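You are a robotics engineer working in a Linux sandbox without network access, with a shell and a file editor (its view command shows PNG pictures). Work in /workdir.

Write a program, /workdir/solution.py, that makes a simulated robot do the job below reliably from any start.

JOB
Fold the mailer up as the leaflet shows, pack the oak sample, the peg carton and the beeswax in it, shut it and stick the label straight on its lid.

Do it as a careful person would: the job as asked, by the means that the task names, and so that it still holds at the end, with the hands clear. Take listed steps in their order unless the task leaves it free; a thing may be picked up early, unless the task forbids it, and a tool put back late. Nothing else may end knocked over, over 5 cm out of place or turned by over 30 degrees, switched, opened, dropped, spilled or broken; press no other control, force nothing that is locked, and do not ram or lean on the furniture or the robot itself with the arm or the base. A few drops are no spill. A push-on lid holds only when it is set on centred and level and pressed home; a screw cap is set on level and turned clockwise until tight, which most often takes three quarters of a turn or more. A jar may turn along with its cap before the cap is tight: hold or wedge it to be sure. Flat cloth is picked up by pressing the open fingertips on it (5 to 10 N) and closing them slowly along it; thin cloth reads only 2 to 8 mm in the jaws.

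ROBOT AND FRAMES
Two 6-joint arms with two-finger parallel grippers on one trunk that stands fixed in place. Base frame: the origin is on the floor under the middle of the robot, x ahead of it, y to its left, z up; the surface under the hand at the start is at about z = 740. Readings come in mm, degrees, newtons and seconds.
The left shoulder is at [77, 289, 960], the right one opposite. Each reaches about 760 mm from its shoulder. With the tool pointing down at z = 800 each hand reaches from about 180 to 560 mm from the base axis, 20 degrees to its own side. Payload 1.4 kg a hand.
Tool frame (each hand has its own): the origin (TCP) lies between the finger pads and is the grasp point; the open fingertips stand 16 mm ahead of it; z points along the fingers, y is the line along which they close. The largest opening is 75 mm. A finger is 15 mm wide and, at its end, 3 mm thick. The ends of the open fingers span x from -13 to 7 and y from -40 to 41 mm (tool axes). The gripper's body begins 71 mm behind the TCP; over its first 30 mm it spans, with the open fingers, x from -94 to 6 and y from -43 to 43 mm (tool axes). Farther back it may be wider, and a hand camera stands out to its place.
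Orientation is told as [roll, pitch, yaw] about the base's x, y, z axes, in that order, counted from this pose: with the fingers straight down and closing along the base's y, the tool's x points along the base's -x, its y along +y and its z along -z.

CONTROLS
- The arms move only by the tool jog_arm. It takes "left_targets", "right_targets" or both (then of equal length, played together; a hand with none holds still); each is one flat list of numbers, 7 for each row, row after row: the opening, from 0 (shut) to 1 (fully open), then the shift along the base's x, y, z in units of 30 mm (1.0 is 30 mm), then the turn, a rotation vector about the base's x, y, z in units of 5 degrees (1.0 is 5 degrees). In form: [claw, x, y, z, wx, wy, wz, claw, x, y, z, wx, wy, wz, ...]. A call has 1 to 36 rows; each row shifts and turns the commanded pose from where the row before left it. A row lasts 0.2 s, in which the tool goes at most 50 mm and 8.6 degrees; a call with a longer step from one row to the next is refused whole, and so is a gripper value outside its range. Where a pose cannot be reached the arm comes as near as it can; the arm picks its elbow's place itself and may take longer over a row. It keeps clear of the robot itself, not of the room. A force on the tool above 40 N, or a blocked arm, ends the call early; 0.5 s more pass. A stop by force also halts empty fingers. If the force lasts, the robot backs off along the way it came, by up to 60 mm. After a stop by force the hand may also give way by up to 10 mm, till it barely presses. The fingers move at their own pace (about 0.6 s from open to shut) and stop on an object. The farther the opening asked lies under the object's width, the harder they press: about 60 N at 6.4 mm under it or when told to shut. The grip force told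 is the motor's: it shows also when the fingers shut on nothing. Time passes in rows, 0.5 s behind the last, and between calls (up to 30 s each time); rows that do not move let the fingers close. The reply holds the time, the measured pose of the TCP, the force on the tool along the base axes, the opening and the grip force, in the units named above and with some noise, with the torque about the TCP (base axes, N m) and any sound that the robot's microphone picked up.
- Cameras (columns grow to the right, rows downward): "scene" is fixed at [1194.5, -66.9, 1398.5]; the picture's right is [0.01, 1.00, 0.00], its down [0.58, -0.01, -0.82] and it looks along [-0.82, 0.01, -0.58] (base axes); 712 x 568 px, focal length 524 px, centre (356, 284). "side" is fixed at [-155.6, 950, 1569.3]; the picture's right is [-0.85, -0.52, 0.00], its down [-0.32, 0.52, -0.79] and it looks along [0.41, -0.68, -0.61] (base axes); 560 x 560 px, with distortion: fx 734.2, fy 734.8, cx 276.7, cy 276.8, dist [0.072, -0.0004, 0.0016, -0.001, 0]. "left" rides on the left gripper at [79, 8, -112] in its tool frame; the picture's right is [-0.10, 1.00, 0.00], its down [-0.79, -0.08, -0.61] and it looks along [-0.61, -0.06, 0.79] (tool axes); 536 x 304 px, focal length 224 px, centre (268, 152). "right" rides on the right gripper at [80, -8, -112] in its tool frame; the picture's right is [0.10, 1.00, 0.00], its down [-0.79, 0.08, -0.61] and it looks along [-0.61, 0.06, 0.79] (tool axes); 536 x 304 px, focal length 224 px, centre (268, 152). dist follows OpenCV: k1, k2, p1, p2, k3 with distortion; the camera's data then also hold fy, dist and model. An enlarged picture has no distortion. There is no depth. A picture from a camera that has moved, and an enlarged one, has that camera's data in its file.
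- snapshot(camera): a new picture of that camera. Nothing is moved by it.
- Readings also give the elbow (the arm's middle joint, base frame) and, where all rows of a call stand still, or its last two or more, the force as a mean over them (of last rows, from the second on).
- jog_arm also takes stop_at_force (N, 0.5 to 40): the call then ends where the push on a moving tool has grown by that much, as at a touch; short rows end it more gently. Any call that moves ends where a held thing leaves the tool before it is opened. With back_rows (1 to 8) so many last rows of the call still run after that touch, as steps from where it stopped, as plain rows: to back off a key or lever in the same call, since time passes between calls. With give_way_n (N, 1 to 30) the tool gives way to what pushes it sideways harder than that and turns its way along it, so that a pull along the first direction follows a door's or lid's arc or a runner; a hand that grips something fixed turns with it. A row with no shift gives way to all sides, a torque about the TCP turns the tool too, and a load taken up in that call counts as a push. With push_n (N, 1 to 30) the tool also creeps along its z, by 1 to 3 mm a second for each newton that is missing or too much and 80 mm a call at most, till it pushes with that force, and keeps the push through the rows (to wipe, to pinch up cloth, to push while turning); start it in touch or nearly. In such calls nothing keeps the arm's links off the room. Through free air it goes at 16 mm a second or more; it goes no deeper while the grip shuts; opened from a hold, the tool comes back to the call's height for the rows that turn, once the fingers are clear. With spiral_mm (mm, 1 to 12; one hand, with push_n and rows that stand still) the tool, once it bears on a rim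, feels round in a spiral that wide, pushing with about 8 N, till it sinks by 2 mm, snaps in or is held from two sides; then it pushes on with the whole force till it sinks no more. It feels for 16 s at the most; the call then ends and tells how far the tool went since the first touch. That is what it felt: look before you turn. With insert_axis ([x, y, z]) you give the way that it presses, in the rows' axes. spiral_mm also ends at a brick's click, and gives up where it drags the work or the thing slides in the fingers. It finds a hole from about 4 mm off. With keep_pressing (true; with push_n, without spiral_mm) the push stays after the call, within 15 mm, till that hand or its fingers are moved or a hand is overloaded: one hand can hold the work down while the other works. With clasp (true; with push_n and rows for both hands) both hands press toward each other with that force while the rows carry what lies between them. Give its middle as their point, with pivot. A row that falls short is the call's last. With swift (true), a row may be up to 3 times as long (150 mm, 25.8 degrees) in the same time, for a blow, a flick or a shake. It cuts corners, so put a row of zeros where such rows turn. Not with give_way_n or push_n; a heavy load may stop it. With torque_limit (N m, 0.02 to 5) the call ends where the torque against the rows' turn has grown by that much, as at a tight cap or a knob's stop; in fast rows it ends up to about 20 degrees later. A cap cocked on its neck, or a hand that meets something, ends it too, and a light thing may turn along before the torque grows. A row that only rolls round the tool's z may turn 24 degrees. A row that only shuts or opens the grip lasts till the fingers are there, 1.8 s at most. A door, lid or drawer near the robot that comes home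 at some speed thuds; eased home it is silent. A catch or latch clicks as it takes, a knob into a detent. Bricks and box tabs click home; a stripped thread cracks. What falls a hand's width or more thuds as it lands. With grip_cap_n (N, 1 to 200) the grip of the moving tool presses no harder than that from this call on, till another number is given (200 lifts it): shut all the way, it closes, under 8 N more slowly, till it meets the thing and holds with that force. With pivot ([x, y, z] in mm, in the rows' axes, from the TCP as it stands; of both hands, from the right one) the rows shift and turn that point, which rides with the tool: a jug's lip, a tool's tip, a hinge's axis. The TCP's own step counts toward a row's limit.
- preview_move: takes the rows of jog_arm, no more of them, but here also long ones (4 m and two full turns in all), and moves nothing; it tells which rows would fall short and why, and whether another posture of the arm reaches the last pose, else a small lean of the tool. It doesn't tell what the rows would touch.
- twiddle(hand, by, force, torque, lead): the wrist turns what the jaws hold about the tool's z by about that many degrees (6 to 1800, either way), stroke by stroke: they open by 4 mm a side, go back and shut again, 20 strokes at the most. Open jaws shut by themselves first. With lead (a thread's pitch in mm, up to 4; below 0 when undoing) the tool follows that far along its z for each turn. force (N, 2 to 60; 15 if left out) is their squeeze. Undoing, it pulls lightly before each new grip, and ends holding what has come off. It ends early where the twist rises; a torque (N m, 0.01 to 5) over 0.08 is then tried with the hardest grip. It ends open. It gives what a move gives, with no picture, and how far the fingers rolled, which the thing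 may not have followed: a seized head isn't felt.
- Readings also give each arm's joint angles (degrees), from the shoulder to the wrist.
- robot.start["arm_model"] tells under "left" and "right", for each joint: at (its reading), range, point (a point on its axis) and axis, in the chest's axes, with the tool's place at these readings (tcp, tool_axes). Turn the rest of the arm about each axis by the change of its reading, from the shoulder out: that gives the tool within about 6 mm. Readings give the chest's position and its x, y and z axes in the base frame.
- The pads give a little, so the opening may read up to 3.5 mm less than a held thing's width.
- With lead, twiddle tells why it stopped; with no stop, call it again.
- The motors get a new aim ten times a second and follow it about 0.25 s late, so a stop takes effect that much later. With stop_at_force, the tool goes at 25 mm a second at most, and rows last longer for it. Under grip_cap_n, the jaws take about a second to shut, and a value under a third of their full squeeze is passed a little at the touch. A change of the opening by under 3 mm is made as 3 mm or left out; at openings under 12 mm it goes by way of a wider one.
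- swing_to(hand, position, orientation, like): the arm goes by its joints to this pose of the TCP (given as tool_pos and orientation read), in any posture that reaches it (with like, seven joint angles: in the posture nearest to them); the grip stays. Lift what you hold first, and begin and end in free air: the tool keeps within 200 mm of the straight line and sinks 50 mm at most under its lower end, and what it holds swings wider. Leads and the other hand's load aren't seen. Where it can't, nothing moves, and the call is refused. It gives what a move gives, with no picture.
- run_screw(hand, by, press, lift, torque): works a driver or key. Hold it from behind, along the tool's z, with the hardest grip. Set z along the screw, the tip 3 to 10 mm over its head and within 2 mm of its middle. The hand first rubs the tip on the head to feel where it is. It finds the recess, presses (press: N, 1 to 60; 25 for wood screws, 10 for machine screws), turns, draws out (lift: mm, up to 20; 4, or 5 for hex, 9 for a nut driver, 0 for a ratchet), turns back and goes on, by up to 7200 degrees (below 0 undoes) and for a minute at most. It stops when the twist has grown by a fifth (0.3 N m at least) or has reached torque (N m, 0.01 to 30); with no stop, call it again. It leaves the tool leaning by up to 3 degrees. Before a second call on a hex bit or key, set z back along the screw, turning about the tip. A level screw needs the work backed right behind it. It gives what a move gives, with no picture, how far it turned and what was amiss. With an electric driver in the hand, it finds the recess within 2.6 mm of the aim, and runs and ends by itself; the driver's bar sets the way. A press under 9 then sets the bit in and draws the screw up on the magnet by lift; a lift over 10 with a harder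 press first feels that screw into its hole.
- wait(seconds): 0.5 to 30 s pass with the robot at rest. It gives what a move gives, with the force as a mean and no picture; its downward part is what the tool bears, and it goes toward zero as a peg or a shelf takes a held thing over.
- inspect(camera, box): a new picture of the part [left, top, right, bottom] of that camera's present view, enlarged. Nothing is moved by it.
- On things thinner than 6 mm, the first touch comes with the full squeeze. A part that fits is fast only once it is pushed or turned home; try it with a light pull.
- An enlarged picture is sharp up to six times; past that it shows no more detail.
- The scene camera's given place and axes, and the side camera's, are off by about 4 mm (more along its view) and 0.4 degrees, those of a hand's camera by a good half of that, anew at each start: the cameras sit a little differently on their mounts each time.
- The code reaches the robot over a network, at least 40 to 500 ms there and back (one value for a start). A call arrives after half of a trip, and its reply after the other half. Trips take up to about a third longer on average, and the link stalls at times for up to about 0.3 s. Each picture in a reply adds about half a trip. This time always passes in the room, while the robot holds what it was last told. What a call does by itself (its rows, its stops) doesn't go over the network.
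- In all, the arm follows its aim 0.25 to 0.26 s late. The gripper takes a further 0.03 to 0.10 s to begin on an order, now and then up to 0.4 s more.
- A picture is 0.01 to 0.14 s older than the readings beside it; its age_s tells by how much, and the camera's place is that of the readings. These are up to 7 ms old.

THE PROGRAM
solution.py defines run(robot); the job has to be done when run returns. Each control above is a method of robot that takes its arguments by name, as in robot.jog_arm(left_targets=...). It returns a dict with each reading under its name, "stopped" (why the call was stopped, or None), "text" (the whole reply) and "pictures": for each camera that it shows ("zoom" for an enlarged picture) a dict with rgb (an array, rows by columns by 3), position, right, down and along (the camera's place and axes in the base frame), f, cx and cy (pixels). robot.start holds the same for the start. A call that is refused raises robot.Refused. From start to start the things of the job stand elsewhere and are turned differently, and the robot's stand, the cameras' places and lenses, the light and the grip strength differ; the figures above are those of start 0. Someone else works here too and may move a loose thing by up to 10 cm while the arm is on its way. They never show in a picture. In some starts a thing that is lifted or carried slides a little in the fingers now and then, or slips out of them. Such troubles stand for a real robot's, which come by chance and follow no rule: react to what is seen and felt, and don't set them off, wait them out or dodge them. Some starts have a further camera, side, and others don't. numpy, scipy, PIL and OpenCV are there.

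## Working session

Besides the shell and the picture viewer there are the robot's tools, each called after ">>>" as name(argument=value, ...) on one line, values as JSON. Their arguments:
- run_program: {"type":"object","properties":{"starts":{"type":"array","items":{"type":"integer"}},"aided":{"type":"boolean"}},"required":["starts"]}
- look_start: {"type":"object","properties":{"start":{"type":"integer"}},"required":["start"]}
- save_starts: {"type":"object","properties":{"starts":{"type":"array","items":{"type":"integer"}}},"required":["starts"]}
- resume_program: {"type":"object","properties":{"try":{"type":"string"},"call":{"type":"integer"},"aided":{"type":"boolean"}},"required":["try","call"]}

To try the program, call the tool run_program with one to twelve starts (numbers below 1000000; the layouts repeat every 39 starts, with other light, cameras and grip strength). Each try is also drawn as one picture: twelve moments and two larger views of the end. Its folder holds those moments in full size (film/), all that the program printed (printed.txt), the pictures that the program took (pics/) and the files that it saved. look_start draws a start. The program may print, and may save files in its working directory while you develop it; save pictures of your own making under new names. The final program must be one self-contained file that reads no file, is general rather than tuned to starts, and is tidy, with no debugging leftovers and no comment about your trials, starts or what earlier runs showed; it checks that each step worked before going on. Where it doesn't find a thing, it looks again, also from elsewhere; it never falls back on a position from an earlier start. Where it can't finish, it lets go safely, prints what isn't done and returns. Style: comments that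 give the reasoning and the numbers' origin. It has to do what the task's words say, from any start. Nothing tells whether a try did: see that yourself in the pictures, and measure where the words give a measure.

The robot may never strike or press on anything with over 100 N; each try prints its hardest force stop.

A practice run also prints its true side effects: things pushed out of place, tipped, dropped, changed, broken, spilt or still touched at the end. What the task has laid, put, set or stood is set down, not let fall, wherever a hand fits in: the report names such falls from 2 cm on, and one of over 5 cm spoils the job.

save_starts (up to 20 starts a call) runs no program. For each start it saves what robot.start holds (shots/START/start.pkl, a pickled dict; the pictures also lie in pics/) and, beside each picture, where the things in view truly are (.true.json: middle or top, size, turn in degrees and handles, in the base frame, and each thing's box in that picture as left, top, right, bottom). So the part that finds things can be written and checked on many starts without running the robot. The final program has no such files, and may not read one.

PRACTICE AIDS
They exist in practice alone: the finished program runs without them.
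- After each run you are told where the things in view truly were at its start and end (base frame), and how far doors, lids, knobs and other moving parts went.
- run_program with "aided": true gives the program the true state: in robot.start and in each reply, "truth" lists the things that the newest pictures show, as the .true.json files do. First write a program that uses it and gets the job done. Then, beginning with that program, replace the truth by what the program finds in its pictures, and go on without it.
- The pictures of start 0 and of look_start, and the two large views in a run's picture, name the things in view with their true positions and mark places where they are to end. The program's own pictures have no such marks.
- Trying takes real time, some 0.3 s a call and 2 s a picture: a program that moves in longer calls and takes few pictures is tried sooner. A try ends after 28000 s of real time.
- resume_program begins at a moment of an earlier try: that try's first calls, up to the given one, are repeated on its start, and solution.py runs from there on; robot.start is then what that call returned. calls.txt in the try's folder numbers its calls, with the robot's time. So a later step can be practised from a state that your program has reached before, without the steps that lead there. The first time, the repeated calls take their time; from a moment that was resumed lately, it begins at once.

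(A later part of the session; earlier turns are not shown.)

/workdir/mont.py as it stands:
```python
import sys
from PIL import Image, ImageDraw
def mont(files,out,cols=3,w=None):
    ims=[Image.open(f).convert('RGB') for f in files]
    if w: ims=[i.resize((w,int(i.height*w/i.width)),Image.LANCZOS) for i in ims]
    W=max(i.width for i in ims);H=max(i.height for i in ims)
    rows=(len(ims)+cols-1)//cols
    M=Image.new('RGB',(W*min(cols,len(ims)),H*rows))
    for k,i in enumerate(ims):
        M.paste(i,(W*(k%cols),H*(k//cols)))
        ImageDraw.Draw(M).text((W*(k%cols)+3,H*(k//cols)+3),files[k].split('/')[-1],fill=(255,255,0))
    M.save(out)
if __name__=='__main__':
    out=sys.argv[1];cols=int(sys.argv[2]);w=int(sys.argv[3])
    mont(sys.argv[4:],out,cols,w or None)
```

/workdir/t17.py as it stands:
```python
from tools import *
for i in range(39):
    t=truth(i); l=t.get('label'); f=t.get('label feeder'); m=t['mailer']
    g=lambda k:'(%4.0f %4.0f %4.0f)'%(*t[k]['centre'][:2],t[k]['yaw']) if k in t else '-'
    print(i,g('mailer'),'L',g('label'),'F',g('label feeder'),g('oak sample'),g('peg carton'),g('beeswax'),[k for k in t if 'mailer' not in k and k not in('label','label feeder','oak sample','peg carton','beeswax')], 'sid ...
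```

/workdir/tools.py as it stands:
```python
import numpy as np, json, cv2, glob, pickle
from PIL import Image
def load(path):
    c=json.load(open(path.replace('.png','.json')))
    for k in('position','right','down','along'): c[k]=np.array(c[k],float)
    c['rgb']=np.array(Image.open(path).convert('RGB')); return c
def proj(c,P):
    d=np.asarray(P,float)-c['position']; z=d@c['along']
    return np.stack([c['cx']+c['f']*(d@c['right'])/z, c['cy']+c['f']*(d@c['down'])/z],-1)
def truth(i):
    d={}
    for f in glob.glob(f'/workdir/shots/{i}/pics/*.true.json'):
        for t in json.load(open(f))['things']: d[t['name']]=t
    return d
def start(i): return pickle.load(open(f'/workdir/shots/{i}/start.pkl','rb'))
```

```bash
cd /workdir && cat src/f_push.py src/y_dev.py src/z_exp.py; cat plan.py
```

```text
# ---------------------------------------------------------------- pushing the blank to where it can be worked on
# Places on the table are complex numbers here (x + iy); a lie is the blank's place and its turn, of length 1.

SIDE = {"left": 1, "right": -1}
# Where the blank's friction acts and its radius of gyration, from the area of its panels.
FRICTION_MIDDLE, FRICTION_RADIUS = 50j, 165.0
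# Edges that a fingertip can push on, with their inward normals; the last three rise with the lid.
PUSH_SITES = [(236, -1), (207 + 54j, -1j), (207 - 54j, 1j), (45 - 127.5j, 1j), (144 - 86j, -1),
              (144 + 86j, -1), (141 + 197j, -1), (131 + 117.5j, -0.47 - 0.88j)]
RUN_UP = 19.0


def flat(points):
    return np.asarray(points)[..., 0] + 1j * np.asarray(points)[..., 1]


def bearing(z):
    return np.degrees(np.angle(z))


def heading(degrees):
    return np.exp(1j * np.radians(degrees))


def pushed(site, force, travel):
    """The blank's shift and turn, in its own frame, while a fingertip that sticks at `site` travels so far."""
    rate = (np.conj(site - FRICTION_MIDDLE) * force).imag / FRICTION_RADIUS ** 2 + 1e-9
    turn = np.exp(1j * rate * travel / np.abs(force + 1j * rate * (site - FRICTION_MIDDLE)))
    return (force - 1j * rate * FRICTION_MIDDLE) * (turn - 1) / (1j * rate), turn


def apart(place, turn, goals):
    """How far each lie is from the nearest of the goals."""
    middles = [p + r * FRICTION_MIDDLE for p, r in ((place, turn), goals)]
    return np.hypot(np.abs(middles[0][..., None] - middles[1]),
                    FRICTION_RADIUS * np.angle(turn[..., None] / goals[1])).min(-1)


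class Room:
    """How far each place on the table is from the nearest of some outlines, each widened by its own margin."""

    def __init__(self, outlines):
        self.distance = np.full((300, 500), 999, np.float32)
        for outline, margin in outlines:
            free = np.ones((300, 500), np.uint8)
            cv2.fillPoly(free, [np.round(np.c_[outline.imag / 4 + 250, outline.real / 4]).astype(np.int32)], 0)
            signed = cv2.distanceTransform(free, cv2.DIST_L2, 5) - cv2.distanceTransform(1 - free, cv2.DIST_L2, 5)
            self.distance = np.minimum(self.distance, 4 * signed - margin)

    def __call__(self, z):
        return self.distance[np.clip(z.real / 4 + 0.5, 0, 299).astype(int), np.clip(z.imag / 4 + 250.5, 0, 499).astype(int)]


class Pusher(Worker):
    def lie(self):
        x, y, yaw = self.world.x[self.world.at["mailer"]]
        return np.array([x + 1j * y]), np.array([heading(yaw)])

    def footprint(self):
        """Points on the blank's outline, seen from above, that are low enough to meet the feeder."""
        frames = np.array(list(panel_frames(np.eye(4), self.world.angles()).values()))[EDGE_PANEL]
        points = (np.einsum("nij,nj->ni", frames[:, :3, :3], EDGE_POINT) + frames[:, :3, 3])[EDGE_CUT]
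        return flat(points[points[:, 2] < 85][::7])

    def reach(self, hand, z):
        """By how many mm an upright hand's place on the table is within its reach and clear of the crossbar."""
        distance = np.abs(z - flat(self.arms[hand].chain.points[0]))
        return np.min([505 - distance, distance - 215, z.real - 232, SIDE[hand] * z.imag + 90], 0)

    def next_push(self, goals, within):
        """The first push of the shortest series that a beam search finds toward one of the goals."""
        sites = PUSH_SITES[:5] if self.angle("back") > 5 else PUSH_SITES
        sites = sites + [(-np.conj(site), -np.conj(normal)) for site, normal in sites]
        pushes = np.array([(site, normal, normal * heading(slant), travel) for site, normal in sites
                           for slant in (-18, 0, 18) for travel in (10, 18, 28, 40, 54, 70, 88, 108)])
        site, normal, force, travel = pushes.T
        for_blank, for_hand = Room(self.outlines(8, 12)), Room(self.outlines(32, 65))
        outline = self.footprint()
        place, turn = self.lie()
        # What is too near already may stay so, but get no nearer.
        least = min(for_blank(place + turn * outline).min() - 1, 0)
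        first, best = None, (np.inf, None)
        for depth in range(7):
            p, r = place[:, None], turn[:, None]
            lies = [(p + r * step, r * spun) for step, spun in (pushed(site, force, travel.real * k) for k in (0.5, 1))]
            tips = np.array([p + r * (site - RUN_UP * normal)] + [p2 + r2 * (site - 7 * normal) for p2, r2 in lies])
            fine = (np.max([self.reach(hand, tips).min(0) for hand in HANDS], 0) > 0) & (for_hand(tips).min(0) > 0)
            parent, action = np.nonzero(fine & (lies[1][0].real > 255))
            fine = np.min([for_blank(p2[parent, action, None] + r2[parent, action, None] * outline).min(1)
                           for p2, r2 in lies], 0) >= least
            parent, action = parent[fine], action[fine]
            if len(parent) == 0:
                break
            place, turn = (part[parent, action] for part in lies[1])
            left = apart(place, turn, goals)
            # Of series that end alike, the one whose first push gains most is the least hurt by a surprise.
            first = np.c_[action, left] if first is None else first[parent]
            cost = np.maximum(left, 0.7 * within) + 0.12 * first[:, 1]
            order = np.argsort(cost)
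            if cost[order[0]] + 0.7 * within * depth < best[0]:
                best = cost[order[0]] + 0.7 * within * depth, int(first[order[0], 0])
            if left[order[0]] < 0.7 * within:
                break
            cells = np.round(np.c_[place.real, place.imag, np.angle(turn) * FRICTION_RADIUS][order] / 14)
            kept = order[np.sort(np.unique(cells, axis=0, return_index=True)[1])[:120]]
            place, turn, first = place[kept], turn[kept], first[kept]
        if best[1] is None:
            raise Hindered("no edge of the blank can be pushed")
        return pushes[best[1]]

    def push_blank(self, site, normal, force, travel):
        (place,), (turn,) = self.lie()
        step, spun = pushed(site, force, np.linspace(0, travel.real, 5))
        tips = place + turn * np.r_[site - RUN_UP * normal, step + spun * (site - 7 * normal)]
        hand = max(HANDS, key=lambda hand: self.reach(hand, tips).min())
        # The camera points outward, as far as the wrist turns; the 4 degrees of lean keep the tip from riding up.
        arm_bearing = SIDE[hand] * bearing(tips.mean() - flat(self.arms[hand].chain.points[0]))
        camera, lean = SIDE[hand] * max(90, arm_bearing + 80), 4 * turn * normal
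        ways = np.gradient(tips) / np.abs(np.gradient(tips))
        path = [touch((tip.real, tip.imag, TABLE), -Z, camera, (lean.real, lean.imag), 0,
                      (2.5 * way.real, 2.5 * way.imag, -2)) for tip, way in zip(tips, ways)]
        start = path[0].but(force=NOTHING)
        self.stand_by(OTHER[hand])
        self.go(**{hand: [start.moved(shift(z=95)), start.moved(shift(z=5))]}, within=2.5)
        self.push(50, 1, **{hand: [start.but(force=-3 * Z)]})
        self.push(60, 1, **{hand: path[1:]})
        back = path[-1].but(force=NOTHING).moved(shift(-6 * ways[-1].real, -6 * ways[-1].imag, 3))
        self.go(**{hand: [back, back.moved(shift(z=110))]})
        place, turn = place + turn * step[-1], turn * spun[-1]
        self.world.reset(self.world.at["mailer"], (place.real, place.imag, bearing(turn)), (3, 3, 1))
        self.say(f'push {hand} {site} {force:.1f} {travel.real} -> {place:.0f} {bearing(turn):.0f}')
        self.survey((), 12 + travel.real / 3, (hand, "scene"))

    def bring(self, goals, within=14):
        """Pushes the blank till it lies near one of the goals (x, y, yaw)."""
        goals = flat(goals), heading(np.array(goals)[:, 2])
        for _ in range(24):
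            if apart(*self.lie(), goals)[0] < within:
                return
            self.push_blank(*self.next_push(goals, within))
        raise Hindered("the blank could not be pushed to a place where it can be folded")

    def stand_by(self, *hands):
        """Takes hands up and out to their own sides."""
        paths = {}
        for hand in hands:
            now, aside = self.arms[hand].aim.but(force=NOTHING), aim((330, 330 * SIDE[hand], 880), 120 * SIDE[hand], (0, 15 * SIDE[hand]), OPEN)
            if np.abs(between(now.tool, aside.tool)).max() > 1:
                paths[hand] = [now.moved(shift(z=max(860 - now.tool[2, 3], 0))), aside]
        if paths:
            self.go(**paths)


import pickle, os, copy, time, traceback, glob, re
np.set_printoptions(precision=1, suppress=True, linewidth=200)
FAKE = os.environ.get('V'); NUMBER = int(FAKE or re.findall(r'start(\d+)', os.getcwd())[-1])
class Stub:
    def __init__(s, robot, start): s.robot, s.start = robot, start
    def __getattr__(s, k): return getattr(s.robot, k)
TOP = globals().get('Packer', Folder)
class Dev(TOP):
    def __init__(s, robot):
        s.n = 0; s.tr = {}; s.fits = []; s.out = open('log.txt', 'a'); s.clock = 0; s.done = None; s.fresh = []; c = None; now = robot.start
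        if now['clock'] > 1:
            f = min(glob.glob(f'/workdir/ckpt/{NUMBER}_*.pkl'), key=lambda f: (round(abs(float(f[:-4].split('_')[-1]) - now['clock']), 1), -os.path.getmtime(f)))
            c = pickle.load(open(f, 'rb')); robot = Stub(robot, c['start']); s.say('resumed', f, now['clock'])
        s.upd(robot.start); s.cams = {k: View(v) for k, v in robot.start['pictures'].items() if k not in HANDS}
        super().__init__(robot)
        if c:
            s.__dict__.update(c['dev']); s.world.__dict__.update(c['world'])
            for h, a in s.arms.items():
                a.__dict__.update(c[h]); a.aim = Aim(**c[h + 'aim']); a.read(now)
        fit = s.world.fit
        def logged(views, *a, **o):
            w = s.world; x, P = w.x.copy(), w.P.copy(); g = fit(views, *a, **o); vs = []
            for v in views:
                v = copy.copy(v); v.rgb = v.rgb.clip(0, 255).astype(np.uint8); vs.append(v.__dict__)
            s.fits.append(dict(n=s.n, views=vs, x0=x, P0=P, x=w.x.copy(), mounts=w.mounts, truth={k: s.tr[k] for k in s.fresh}))
            if s.done: s.say(f'   look {s.n} {g[0]}/{g[1]}', w.x[w.at['mailer']], ' '.join(f'{s.short(k)}={a:.0f}' for k, a in w.angles().items() if abs(a) > 1.5), '|', s.state())
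            return g
        s.world.fit = logged
    def checkpoint(s, name):
        s.done = name
        if FAKE: return
        s.call('wait', seconds=0.5)
        c = dict(start=s.robot.start, dev={k: v for k, v in s.__dict__.items() if k in ('n', 'tr', 'done') + KEEP}, world={k: v for k, v in s.world.__dict__.items() if k not in ('chains', 'fit')})
        for h, a in s.arms.items(): c[h] = {k: v for k, v in a.__dict__.items() if k not in ('world', 'chain', 'aim')}; c[h + 'aim'] = a.aim.__dict__
        pickle.dump(c, open(f'/workdir/ckpt/{NUMBER}_{name}_{s.clock}.pkl', 'wb')); s.say(f'== {name} done at call {s.n} t={s.clock:.0f}')
    def upd(s, r):
        for t in r.get('truth', []): s.tr[t['name']] = t
        if 'truth' in r: s.fresh = [t['name'] for t in r['truth']]
        s.clock = r.get('clock', s.clock)
        if 'left_grip_force' in r: s.last = r
    def call(s, tool, **a):
        r = super().call(tool, **a); s.n += 1; s.upd(r)
        if tool in ('jog_arm', 'swing_to', 'wait'):
            extra = [l for l in r['text'].split('\n') if not any(l.startswith(k) for k in ('clock', 'left_', 'right_', 'chest', 'left joints allow', 'right joints allow', 'stops so far'))]
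            extra += [(k, v) for k, v in r.items() if k not in s.robot.start and k != 'truth' and not k.startswith(HANDS)]
            if extra: s.say('  ', s.n, extra)
        return r
    def say(s, *a): print(*a, file=s.out, flush=True)
    def short(s, k): return ''.join(w[0] for w in k.split()) if ' ' in k else k[:2]
    def now(s, k, default=0): return s.tr.get('mailer ' + k, {}).get('now', default)
    def zoom(s, name, P, half):
        v = s.cams[name]; p = v.project(P); h = half * v.f[0] / v.depth(P)
        return s.call('inspect', camera=name, box=[int(p[0] - h), int(p[1] - h), int(p[0] + h), int(p[1] + h)])
    def peek(s, half=200):
        for n in s.cams: s.zoom(n, s.world.floor()[:3, 3] + (0, 0, 50), half)
    def state(s):
        m = s.tr.get('mailer')
        return ("M=%.0f,%.0f,%.0f,%.0f,%.0f " % (*m['centre'], m['yaw'], m['tilt']) if 'mailer' in s.fresh else '') + ' '.join(s.short(n[7:]) + f"={s.tr[n]['now']:.0f}" for n in s.fresh if abs(s.tr[n].get('now', 0)) >= 1.5)
    def show(s, tag, *hs):
        B = inverse(s.world.floor()); out = f"{s.n} t={s.clock:.0f} {tag}:"
        for h in hs:
            a = s.arms[h]; p = apply(B @ a.tool(), a.aim.at)
            out += f" {h[0]} {np.round(p).astype(int)} err{np.round(p - apply(B @ a.aim.tool, a.aim.at)).astype(int)} w{a.width:.1f} g{s.last[h + '_grip_force']:.0f} F{np.round(B[:3, :3] @ a.force).astype(int)}"
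        s.say(out, s.state())
    def outlines(s, low, tall):
        out = []
        for n, t in s.tr.items():
            if n in ('oak sample', 'peg carton', 'beeswax', 'label'):
                a, b = (120, 125) if n == 'label' else t['size'][:2]
                out.append((flat(t['centre']) + heading(t['yaw']) * (np.array([a + b * 1j, a - b * 1j, -a - b * 1j, -a + b * 1j]) / 2 + (28j if n == 'label' else 0)), tall if n == 'label' else low))
        return out
    def save(s):
        pickle.dump(dict(start={k: v for k, v in s.robot.start.items() if k != 'pictures'}, fits=s.fits), open('log.pkl', 'wb'))
KEEP = ()
def run(robot):
    d = Dev(robot); todo = stages(d); names = [n for n, _ in todo]
    try:
        for name, step in todo[names.index(d.done) + 1 if d.done else 0:]:
            step(); d.checkpoint(name)
    except Exception: print(traceback.format_exc())
    d.save()
def calibrate(d):
    w = d.world; m = d.tr['mailer']; w.reset(w.at['mailer'], [*m['centre'][:2], m['yaw']], [1, 1, .5])
    for h in HANDS: w.fit([d.view(h, d.robot.start['pictures'][h])], (30, 30, 20, 20, 12, 8, 5, 3, 2, 2))
    B = shift(*w.floor()[:3, 3]) @ spin(Z, -90)
    for (u, v, z), cam, lean in (((140, 20, 130), -80, (0, 0)), ((130, -30, 90), -40, (25, -12)), ((130, 20, 100), 0, (5, 0)), ((120, 0, 70), 0, (25, 0))):
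        d.go(left=[aim((-u, v, z), -180 - cam, (-lean[0], lean[1]), OPEN).moved(B)], right=[aim((u, v, z), cam, lean, OPEN).moved(B)])
        d.look('left', 'right', reaches=(20, 12, 8, 5, 3, 2, 2))
    d.park(*HANDS)
def place(x, y, yaw): return shift(x, y, TABLE) @ spin(Z, yaw)
def stages(d):
    def fake(**k):
        if FAKE:
            for c, a in k.items(): d.world.expect(c.replace('_', ' '), a, 1)
    if FAKE:
        up = d.fold_ear
        d.fold_ear = lambda h, c: (d.world.expect(f'{h} {c}', 6, 1), up(h, c))
    Y0 = {7: 28}.get(NUMBER, 15)
    return [('cal', lambda: calibrate(d)),
            ('place', lambda: (d.bring([(392, y, -92) for y in (Y0, Y0 + 6)], 12), d.park(*HANDS))),
            ('rbe', lambda: d.fold_ear('right', 'back ear')),
            ('rfe', lambda: d.fold_ear('right', 'front ear')),
            ('lbe', lambda: d.fold_ear('left', 'back ear')),
            ('lfe', lambda: d.fold_ear('left', 'front ear')),
            ('ro', lambda: d.crease_flap('right')),
            ('lo', lambda: d.crease_flap('left')),
            ('front', lambda: d.crease_front()),
            ('back1', lambda: d.stroke('right', 'back', 32, -6)),
            ('back2', lambda: d.stroke('left', 'back', 63, -6)),
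            ('lid', lambda: (d.bend_lid_back('right'), fake(lid=-33))),
            ('back3', lambda: d.stroke('right', 'back', 94, -6)),
            ('walls', lambda: (d.close_walls('right'), fake(front=91))),
            ('rroll', lambda: d.roll_side('right')),
            ('lroll', lambda: (d.let_go('left'), d.survey(), d.hold_side('right'), d.roll_side('left'))),
            ('free', lambda: (d.let_go('right'), d.survey(), d.peek())),
            ]
"""Offline design aid: margins (joints, arm-arm, crossbar, card, table) of hand poses, and an optimiser over them."""
from body import *
S0=start(25); CH={h:Chain(S0,h) for h in HANDS}
SETS=[np.load(f'/workdir/tmp/spheres{k}.npy') for k in(1,2)]; SETS=[np.vstack([s,s[s[:,0]==1]+(1,0,0,0,0)]) for s in SETS]
LN=['palm','finger','finger','w5','w4','fore']
def dot(a,b): return (a*b).sum(-1)
def nrm(a): return a/np.linalg.norm(a,axis=-1,keepdims=True)
def ik(hand,T,W):
    """joint angles, link frames"""
    s=1 if hand=='left' else -1; base=np.array([60.1,300*s,960.1]); zt=T[:,:3,2]; c5=T[:,:3,:3]@np.array([-44,0,-166.3])+T[:,:3,3]
    e=nrm((c5-base)*(1,1,0)); n=np.cross(Z,e); d=nrm(zt-dot(zt,n)[:,None]*n); p3=c5-74*d
    r=dot(p3-base,e)-20; z=p3[:,2]-base[2]; D=np.hypot(r,z); c=(D*D-264**2-252.2**2)/(2*264*252.2)
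    el=np.degrees(np.arccos(np.clip(c,-1,1))); q2=np.degrees(np.arctan2(r,z)-np.arctan2(252.2*sin(el),264+252.2*cos(el))); q3=el+13.76-np.maximum(c-1,0)*600
    q4=(np.degrees(np.arctan2(dot(d,e),d[:,2]))-q2-el-13.76+180)%360-180; q5=np.degrees(np.arccos(-s*dot(zt,n))); a4=-s*np.cross(n,d)
    x0=np.cross(n,d); q6=np.degrees(np.arctan2(dot(np.cross(x0,T[:,:3,0]),zt),dot(x0,T[:,:3,0])))*-s
    q=np.c_[-s*np.degrees(np.arctan2(e[:,1],e[:,0])),q2,q3,q4,q5,q6]
    elbow=base+e*(20+264*sin(q2))[:,None]+Z*(264*cos(q2))[:,None]; f=nrm(p3-elbow); c5=T[:,:3,:3]@np.array([-44,0,-164])+T[:,:3,3]
    L=np.tile(np.eye(4),(len(T),6,1,1)); L[:,:3]=T[:,None]; L[:,2,:,1]*=-1; L[:,1:3,:3,3]+=L[:,1:3,:3,1]*W[:,None,None]/2
    for k,cols in((3,(a4,np.cross(zt,a4),zt,c5)),(4,(a4,n,np.cross(a4,n),c5)),(5,(f,n,np.cross(f,n),p3))): L[:,k,:3]=np.stack(cols,-1)
    return q,L
def on(L,s): T=L[:,s[:,0].astype(int)]; return np.einsum('nkij,kj->nki',T[...,:3,:3],s[:,1:4])+T[...,:3,3]
def thin(P,step): return P[np.unique(np.round(P/step),axis=0,return_index=True)[1]]
def cloud(hand):
    s=1 if hand=='left' else -1; F=np.vstack([thin(FINGER[FINGER[:,2]>-12],6),thin(FINGER[FINGER[:,2]<=-12],11)])
    rows=[(0,*p,0) for p in np.vstack([thin(PALM,18),thin(CAMS[hand],14)])]+[(k,*p,0) for k in(1,2) for p in F]
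    rows+=[(4,s*-x,0,0,33) for x in(-70,-35,0,35,70)]+[(4,0,0,s*z,33) for z in(35,74)]+[(5,-x,0,10,40) for x in range(0,250,40)]
    return np.array(rows,float)
CLOUD={h:cloud(h) for h in HANDS}
SDF=np.array([cv2.distanceTransform((OWNER!=k+1).astype(np.uint8),cv2.DIST_L2,5) for k in range(len(PANELS))],np.float32); PN=list(PANELS)
def card(P,frames):
    B=np.linalg.inv(np.array(list(frames.values()))); p=P@B[:,:3,:3].transpose(0,2,1)+B[:,None,:3,3]; ij=np.clip(p[...,:2]+320.5,0,639)
    side=SDF[np.arange(len(B))[:,None],ij[...,1].astype(int),ij[...,0].astype(int)]+np.abs(p[...,:2]+320.5-ij).sum(-1)
    d=np.hypot(side,p[...,2]-1.5)-1.5; return d.min(0),d.argmin(0)
def margins(states,box=(385,0,-90),free=14,boxes=(),B=None):
    """states: (dict hand->Aim in the mailer frame, angles). Returns name -> (score, value, info); 1 is enough."""
    B=shift(box[0],box[1],TABLE)@spin(Z,box[2]) if B is None else B; out={}; Ls={}
    def note(k,need,v,info):
        sc=v/need; i=np.unravel_index(sc.argmin(),sc.shape); out[k]=(sc[i],v[i],f'#{i[0]} {info(*i)}')
    fr=[panel_frames(B,a) for _,a in states]
    for h in states[0][0]:
        T=B@np.array([s[h].tool for s,_ in states]); q,L=ik(h,T,np.array([s[h].width for s,_ in states],float)); Ls[h]=L; lim=CH[h].limits.copy(); lim[2,0]=22
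        note(h[0]+' joint',8,np.minimum(q-lim[:,0],lim[:,1]-q),lambda i,j:f'j{j+1}={q[i,j]:.0f}')
        s=np.vstack(SETS); p=on(L,s)
        note(h[0]+' bar',28,np.linalg.norm(np.maximum(np.maximum((-60,-430,800)-p,p-(150,430,865)),0),axis=2)-s[:,4],lambda i,j:LN[int(s[j,0])])
        C=CLOUD[h]; P=on(L,C); up=np.where(C[:,0]<3,16.3-C[:,3],220); k=up>free; P,up,C=P[:,k],up[k],C[k]; need=np.minimum(up*.13,14)
        ds,pn=map(np.array,zip(*[card(P[i],fr[i]) for i in range(len(P))]))
        note(h[0]+' card',need,ds-C[:,4],lambda i,j:f'{LN[int(C[j,0])]}{C[j,1:4].round()} {PN[pn[i,j]]}')
        note(h[0]+' table',need*1.5,P[...,2]-TABLE-C[:,4],lambda i,j:f'{LN[int(C[j,0])]}{C[j,1:4].round()}')
        for n,(lo,hi) in enumerate(boxes):
            note(h[0]+f' thing{n}',need,np.linalg.norm(np.maximum(np.maximum(lo-P,P-hi),0),axis=2)-C[:,4],lambda i,j:f'{LN[int(C[j,0])]}{C[j,1:4].round()}')
    if len(Ls)==2:
        G=[]
        for s in SETS:
            a,b=on(Ls['left'],s)-B[:3,3],on(Ls['right'],s)-B[:3,3]
            G.append((np.sqrt(np.maximum(dot(a,a)[:,:,None]+dot(b,b)[:,None]-2*a@b.transpose(0,2,1),0))-s[:,4][:,None]-s[:,4]).reshape(len(a),-1))
        n=len(s); note('gap',35,(G[0].min(1)+G[1].min(1))/2,lambda i:f'{LN[int(s[G[1][i].argmin()//n,0])]}-{LN[int(s[G[1][i].argmin()%n,0])]}')
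    return out
def report(m,below=1.3): return '; '.join(f'{k} {v:.0f} ({sc:.1f}) {i}' for k,(sc,v,i) in sorted(m.items(),key=lambda x:x[1][0]) if sc<below) or 'clear'
def opt(fn,seed=0,n=900,boxes=((385,0,-90),),kw={},**P):
    """P: name=(low, liked, high)."""
    rng=np.random.default_rng(seed); lo,x0,hi=np.array(list(P.values()),float).T; span=np.maximum(hi-lo,1e-9)
    def cost(x):
        st=fn(**dict(zip(P,x))); return sum(sum(max(0,1.25-v[0])**2 for v in margins(st,b,**kw).values()) for b in boxes)/len(boxes)+.15*(((x-x0)/span)**2).sum()
    pop=[x0]+[lo+span*rng.random(len(lo)) for _ in range(n//6)]; c=[cost(x) for x in pop]; k=np.argsort(c)[:12]; pop=np.array(pop)[k]; c=np.array(c)[k]
    for it in range(n*5//6):
        i=it%12; a,b=rng.choice(12,2,replace=False); x=np.clip(pop[i]+.6*(pop[c.argmin()]-pop[i])+.6*(pop[a]-pop[b])+span*rng.normal(0,.02,len(lo)),lo,hi); v=cost(x)
        if v<c[i]: pop[i],c[i]=x,v
    x=dict(zip(P,pop[c.argmin()].round())); print(f'cost {c.min():.2f}',' '.join(f'{k}={v:.0f}' for k,v in x.items()))
    for b in boxes: print('  ',b,report(margins(fn(**x),b,**kw)))
    return x
if __name__=='__main__':
    import caps
    for h in HANDS:
        q=CH[h].at+(5,20,-10,-20,25,40); T=CH[h].forward(q)[0]; q2,L=ik(h,T[None],np.array([40.])); print(q,q2,np.abs(L[0]-caps.links(CH[h],q,40)).max((1,2)),len(CLOUD[h]))
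        print(on(L,CLOUD[h])[0,-14:-7].round(),CH[h].forward(q)[1][3],arm_points(CH[h],q,40,h)['wrist'].mean(0))
```

```bash
cd /workdir && ls runs/047_start37 runs/047_start37/pics | tail -30; ls runs/003_start4/pics; python3 t17.py
```

```text
calls.txt
film
film.png
log.pkl
log.txt
pics
printed.txt
solution.py

runs/047_start37/pics:
423_left.json
423_left.png
424_right.json
424_right.png
436_left.json
436_left.png
437_right.json
437_right.png
452_left.json
452_left.png
453_right.json
453_right.png
463_left.json
463_left.png
464_right.json
464_right.png
465_zoom.json
465_zoom.png
466_zoom.json
466_zoom.png
000_left.json
000_left.png
000_right.json
000_right.png
000_scene.json
000_scene.png
000_side.json
000_side.png
001_zoom.json
001_zoom.png
002_zoom.json
002_zoom.png
003_zoom.json
003_zoom.png
004_zoom.json
004_zoom.png
005_zoom.json
005_zoom.png
006_zoom.json
006_zoom.png
007_zoom.json
007_zoom.png
008_zoom.json
008_zoom.png
009_zoom.json
009_zoom.png
010_zoom.json
010_zoom.png
011_zoom.json
011_zoom.png
012_zoom.json
012_zoom.png
013_zoom.json
013_zoom.png
014_zoom.json
014_zoom.png
0 ( 351 -181 -100) L ( 443 -487  -50) F - ( 370  132  -42) ( 431  276  -57) ( 258  293  -12) [] True
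1 ( 437   38  -90) L ( 360 -294 -118) F ( 389 -310 -118) ( 615  257 -134) ( 537  432  128) ( 336  284  161) [] True
2 ( 402  -41 -139) L ( 471 -411  -67) F - ( 377  330   68) ( 558  217 -108) ( 327  172  -91) [] True
3 ( 456 -129 -101) L ( 242 -312  -65) F ( 272 -298  -65) ( 451  205   13) ( 233  109 -146) ( 276  -62 -104) [] True
4 ( 412 -100  -81) L ( 318 -481  -75) F - ( 504  176   -1) ( 463  306  -84) ( 292  222  -53) [] True
5 ( 271   93  -94) L ( 397 -247 -119) F - ( 461  371  -39) ( 351  403  -92) ( 337  497  -69) [] True
6 ( 274  -94  -88) L ( 486 -346  -91) F - ( 466  149  -97) ( 361  220   70) ( 255  235   60) [] True
7 ( 366  -20  -87) L ( 393 -336  -83) F - ( 531  375 -112) ( 423  370  -75) ( 318  352  148) [] True
8 ( 326   70  -84) L ( 351 -332 -105) F - ( 426  302   86) ( 569  365  141) ( 396  436  162) [] True
9 ( 403    6 -109) L ( 500 -325  -85) F - ( 360  247   64) ( 572  336   71) ( 589  137  -68) [] True
10 ( 374  -68 -106) L ( 481 -500  -68) F ( 511 -487  -68) ( 582  151 -108) ( 432  296 -166) ( 310  185  161) [] True
11 ( 263  101  -96) L ( 419 -313 -119) F - ( 515  300  -84) ( 315  410   17) ( 427  307 -133) [] True
12 ( 261  -35  -93) L ( 379 -460  -84) F - ( 339  271  152) ( 481  137    4) ( 463  258   60) [] True
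13 ( 428  -89 -120) L ( 386 -508  -81) F - ( 493  318   53) ( 447  157 -123) ( 322  268  103) [] True
14 ( 433   96 -151) L ( 488 -312  -98) F - ( 646  362  124) ( 445  480   18) ( 354  279  148) [] True
15 ( 338  -95 -109) L ( 460 -405 -112) F - ( 497  258  -14) ( 363  281    0) ( 386  187   -5) [] True
16 ( 424  -99  -89) L ( 284 -401  -88) F - ( 545  312 -171) ( 301  313 -142) ( 489  189 -122) [] True
17 ( 422   64  -92) L ( 576 -281 -121) F - ( 657  313   -9) ( 612  409    5) ( 412  384 -107) [] True
18 ( 303 -104  -81) L ( 515 -392  -53) F - ( 477  263  165) ( 382  158  -77) ( 487  172   69) [] True
19 ( 357   22  -91) L ( 553 -295  -82) F - ( 588  232  -49) ( 557  414 -111) ( 407  340 -162) [] True
20 ( 511  -18    8) L ( 487 -371  -86) F - ( 526  396  -82) ( 339  399 -168) ( 338  262 -155) [] True
21 ( 364  -29 -107) L ( 429 -370 -117) F - ( 562  394  106) ( 557  202  115) ( 416  364  -51) [] True
22 ( 420 -109  -68) L ( 598 -356 -127) F - ( 579  243  108) ( 527  339  176) ( 416  220  131) [] True
23 ( 463  -32  -33) L ( 328 -346  -69) F ( 359 -335  -69) ( 539  371  -66) ( 343  204  103) ( 426  386  -12) [] True
24 ( 277  -68  -83) L ( 421 -391  -76) F - ( 293  281    8) ( 535  316  -19) ( 428  171 -105) [] True
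25 ( 405   -4 -104) L ( 263 -355  -83) F ( 296 -351  -83) ( 526  335  -73) ( 276  287  -89) ( 357  331 -154) [] True
26 ( 348  -21  -84) L ( 474 -247  -81) F - ( 524  297 -127) ( 390  302 -164) ( 256  285   32) [] True
27 ( 291   48 -113) L ( 378 -246  -99) F - ( 350  464 -171) ( 472  260  117) ( 307  375  157) [] True
28 ( 347    0  -96) L ( 475 -380  -98) F - ( 306  309   99) ( 489  365  147) ( 277  187  -63) [] True
29 ( 325  -38  -94) L ( 257 -419 -114) F - ( 384  273  105) ( 279  333   91) ( 206  231 -158) [] True
30 ( 274   74  -98) L ( 418 -251 -119) F - ( 531  344   32) ( 364  389   76) ( 230  462 -140) [] True
31 ( 394   48  -79) L ( 270 -305  -92) F ( 303 -305  -92) ( 285  352 -131) ( 518  383    2) ( 306  510   87) [] True
32 ( 353   -7  -92) L ( 359 -343  -80) F - ( 530  212   17) ( 457  341   40) ( 287  333  145) [] True
33 ( 329  106  -94) L ( 466 -242  -79) F - ( 513  364 -117) ( 286  431   68) ( 215  317 -179) [] True
34 ( 366   63  -76) L ( 344 -378  -82) F - ( 540  313  170) ( 464  442  104) ( 366  399  145) [] True
35 ( 443   48 -108) L ( 555 -363  -58) F - ( 484  499  148) ( 634  257   -2) ( 370  279 -134) [] True
36 ( 357  104 -159) L ( 294 -345  -94) F - ( 445  355  -67) ( 272  295  155) ( 405  465  132) [] True
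37 ( 343  -45 -116) L ( 269 -366 -113) F - ( 519  358  151) ( 386  349 -138) ( 224  333 -176) [] True
38 ( 430 -116  -97) L ( 490 -469  -96) F - ( 581  258    1) ( 638  141   34) ( 433  278  -47) [] True
```

```bash
cd /workdir && python3 mont.py tmp/m.png 2 760 runs/047_start37/pics/465_zoom.png runs/047_start37/pics/466_zoom.png runs/047_start37/pics/463_left.png runs/047_start37/pics/464_right.png; python3 mont.py tmp/m2.png 2 760 runs/003_start4/pics/003_zoom.png runs/003_start4/pics/005_zoom.png runs/003_start4/pics/010_zoom.png runs/003_start4/pics/012_zoom.png
```

```text
(no output)
```

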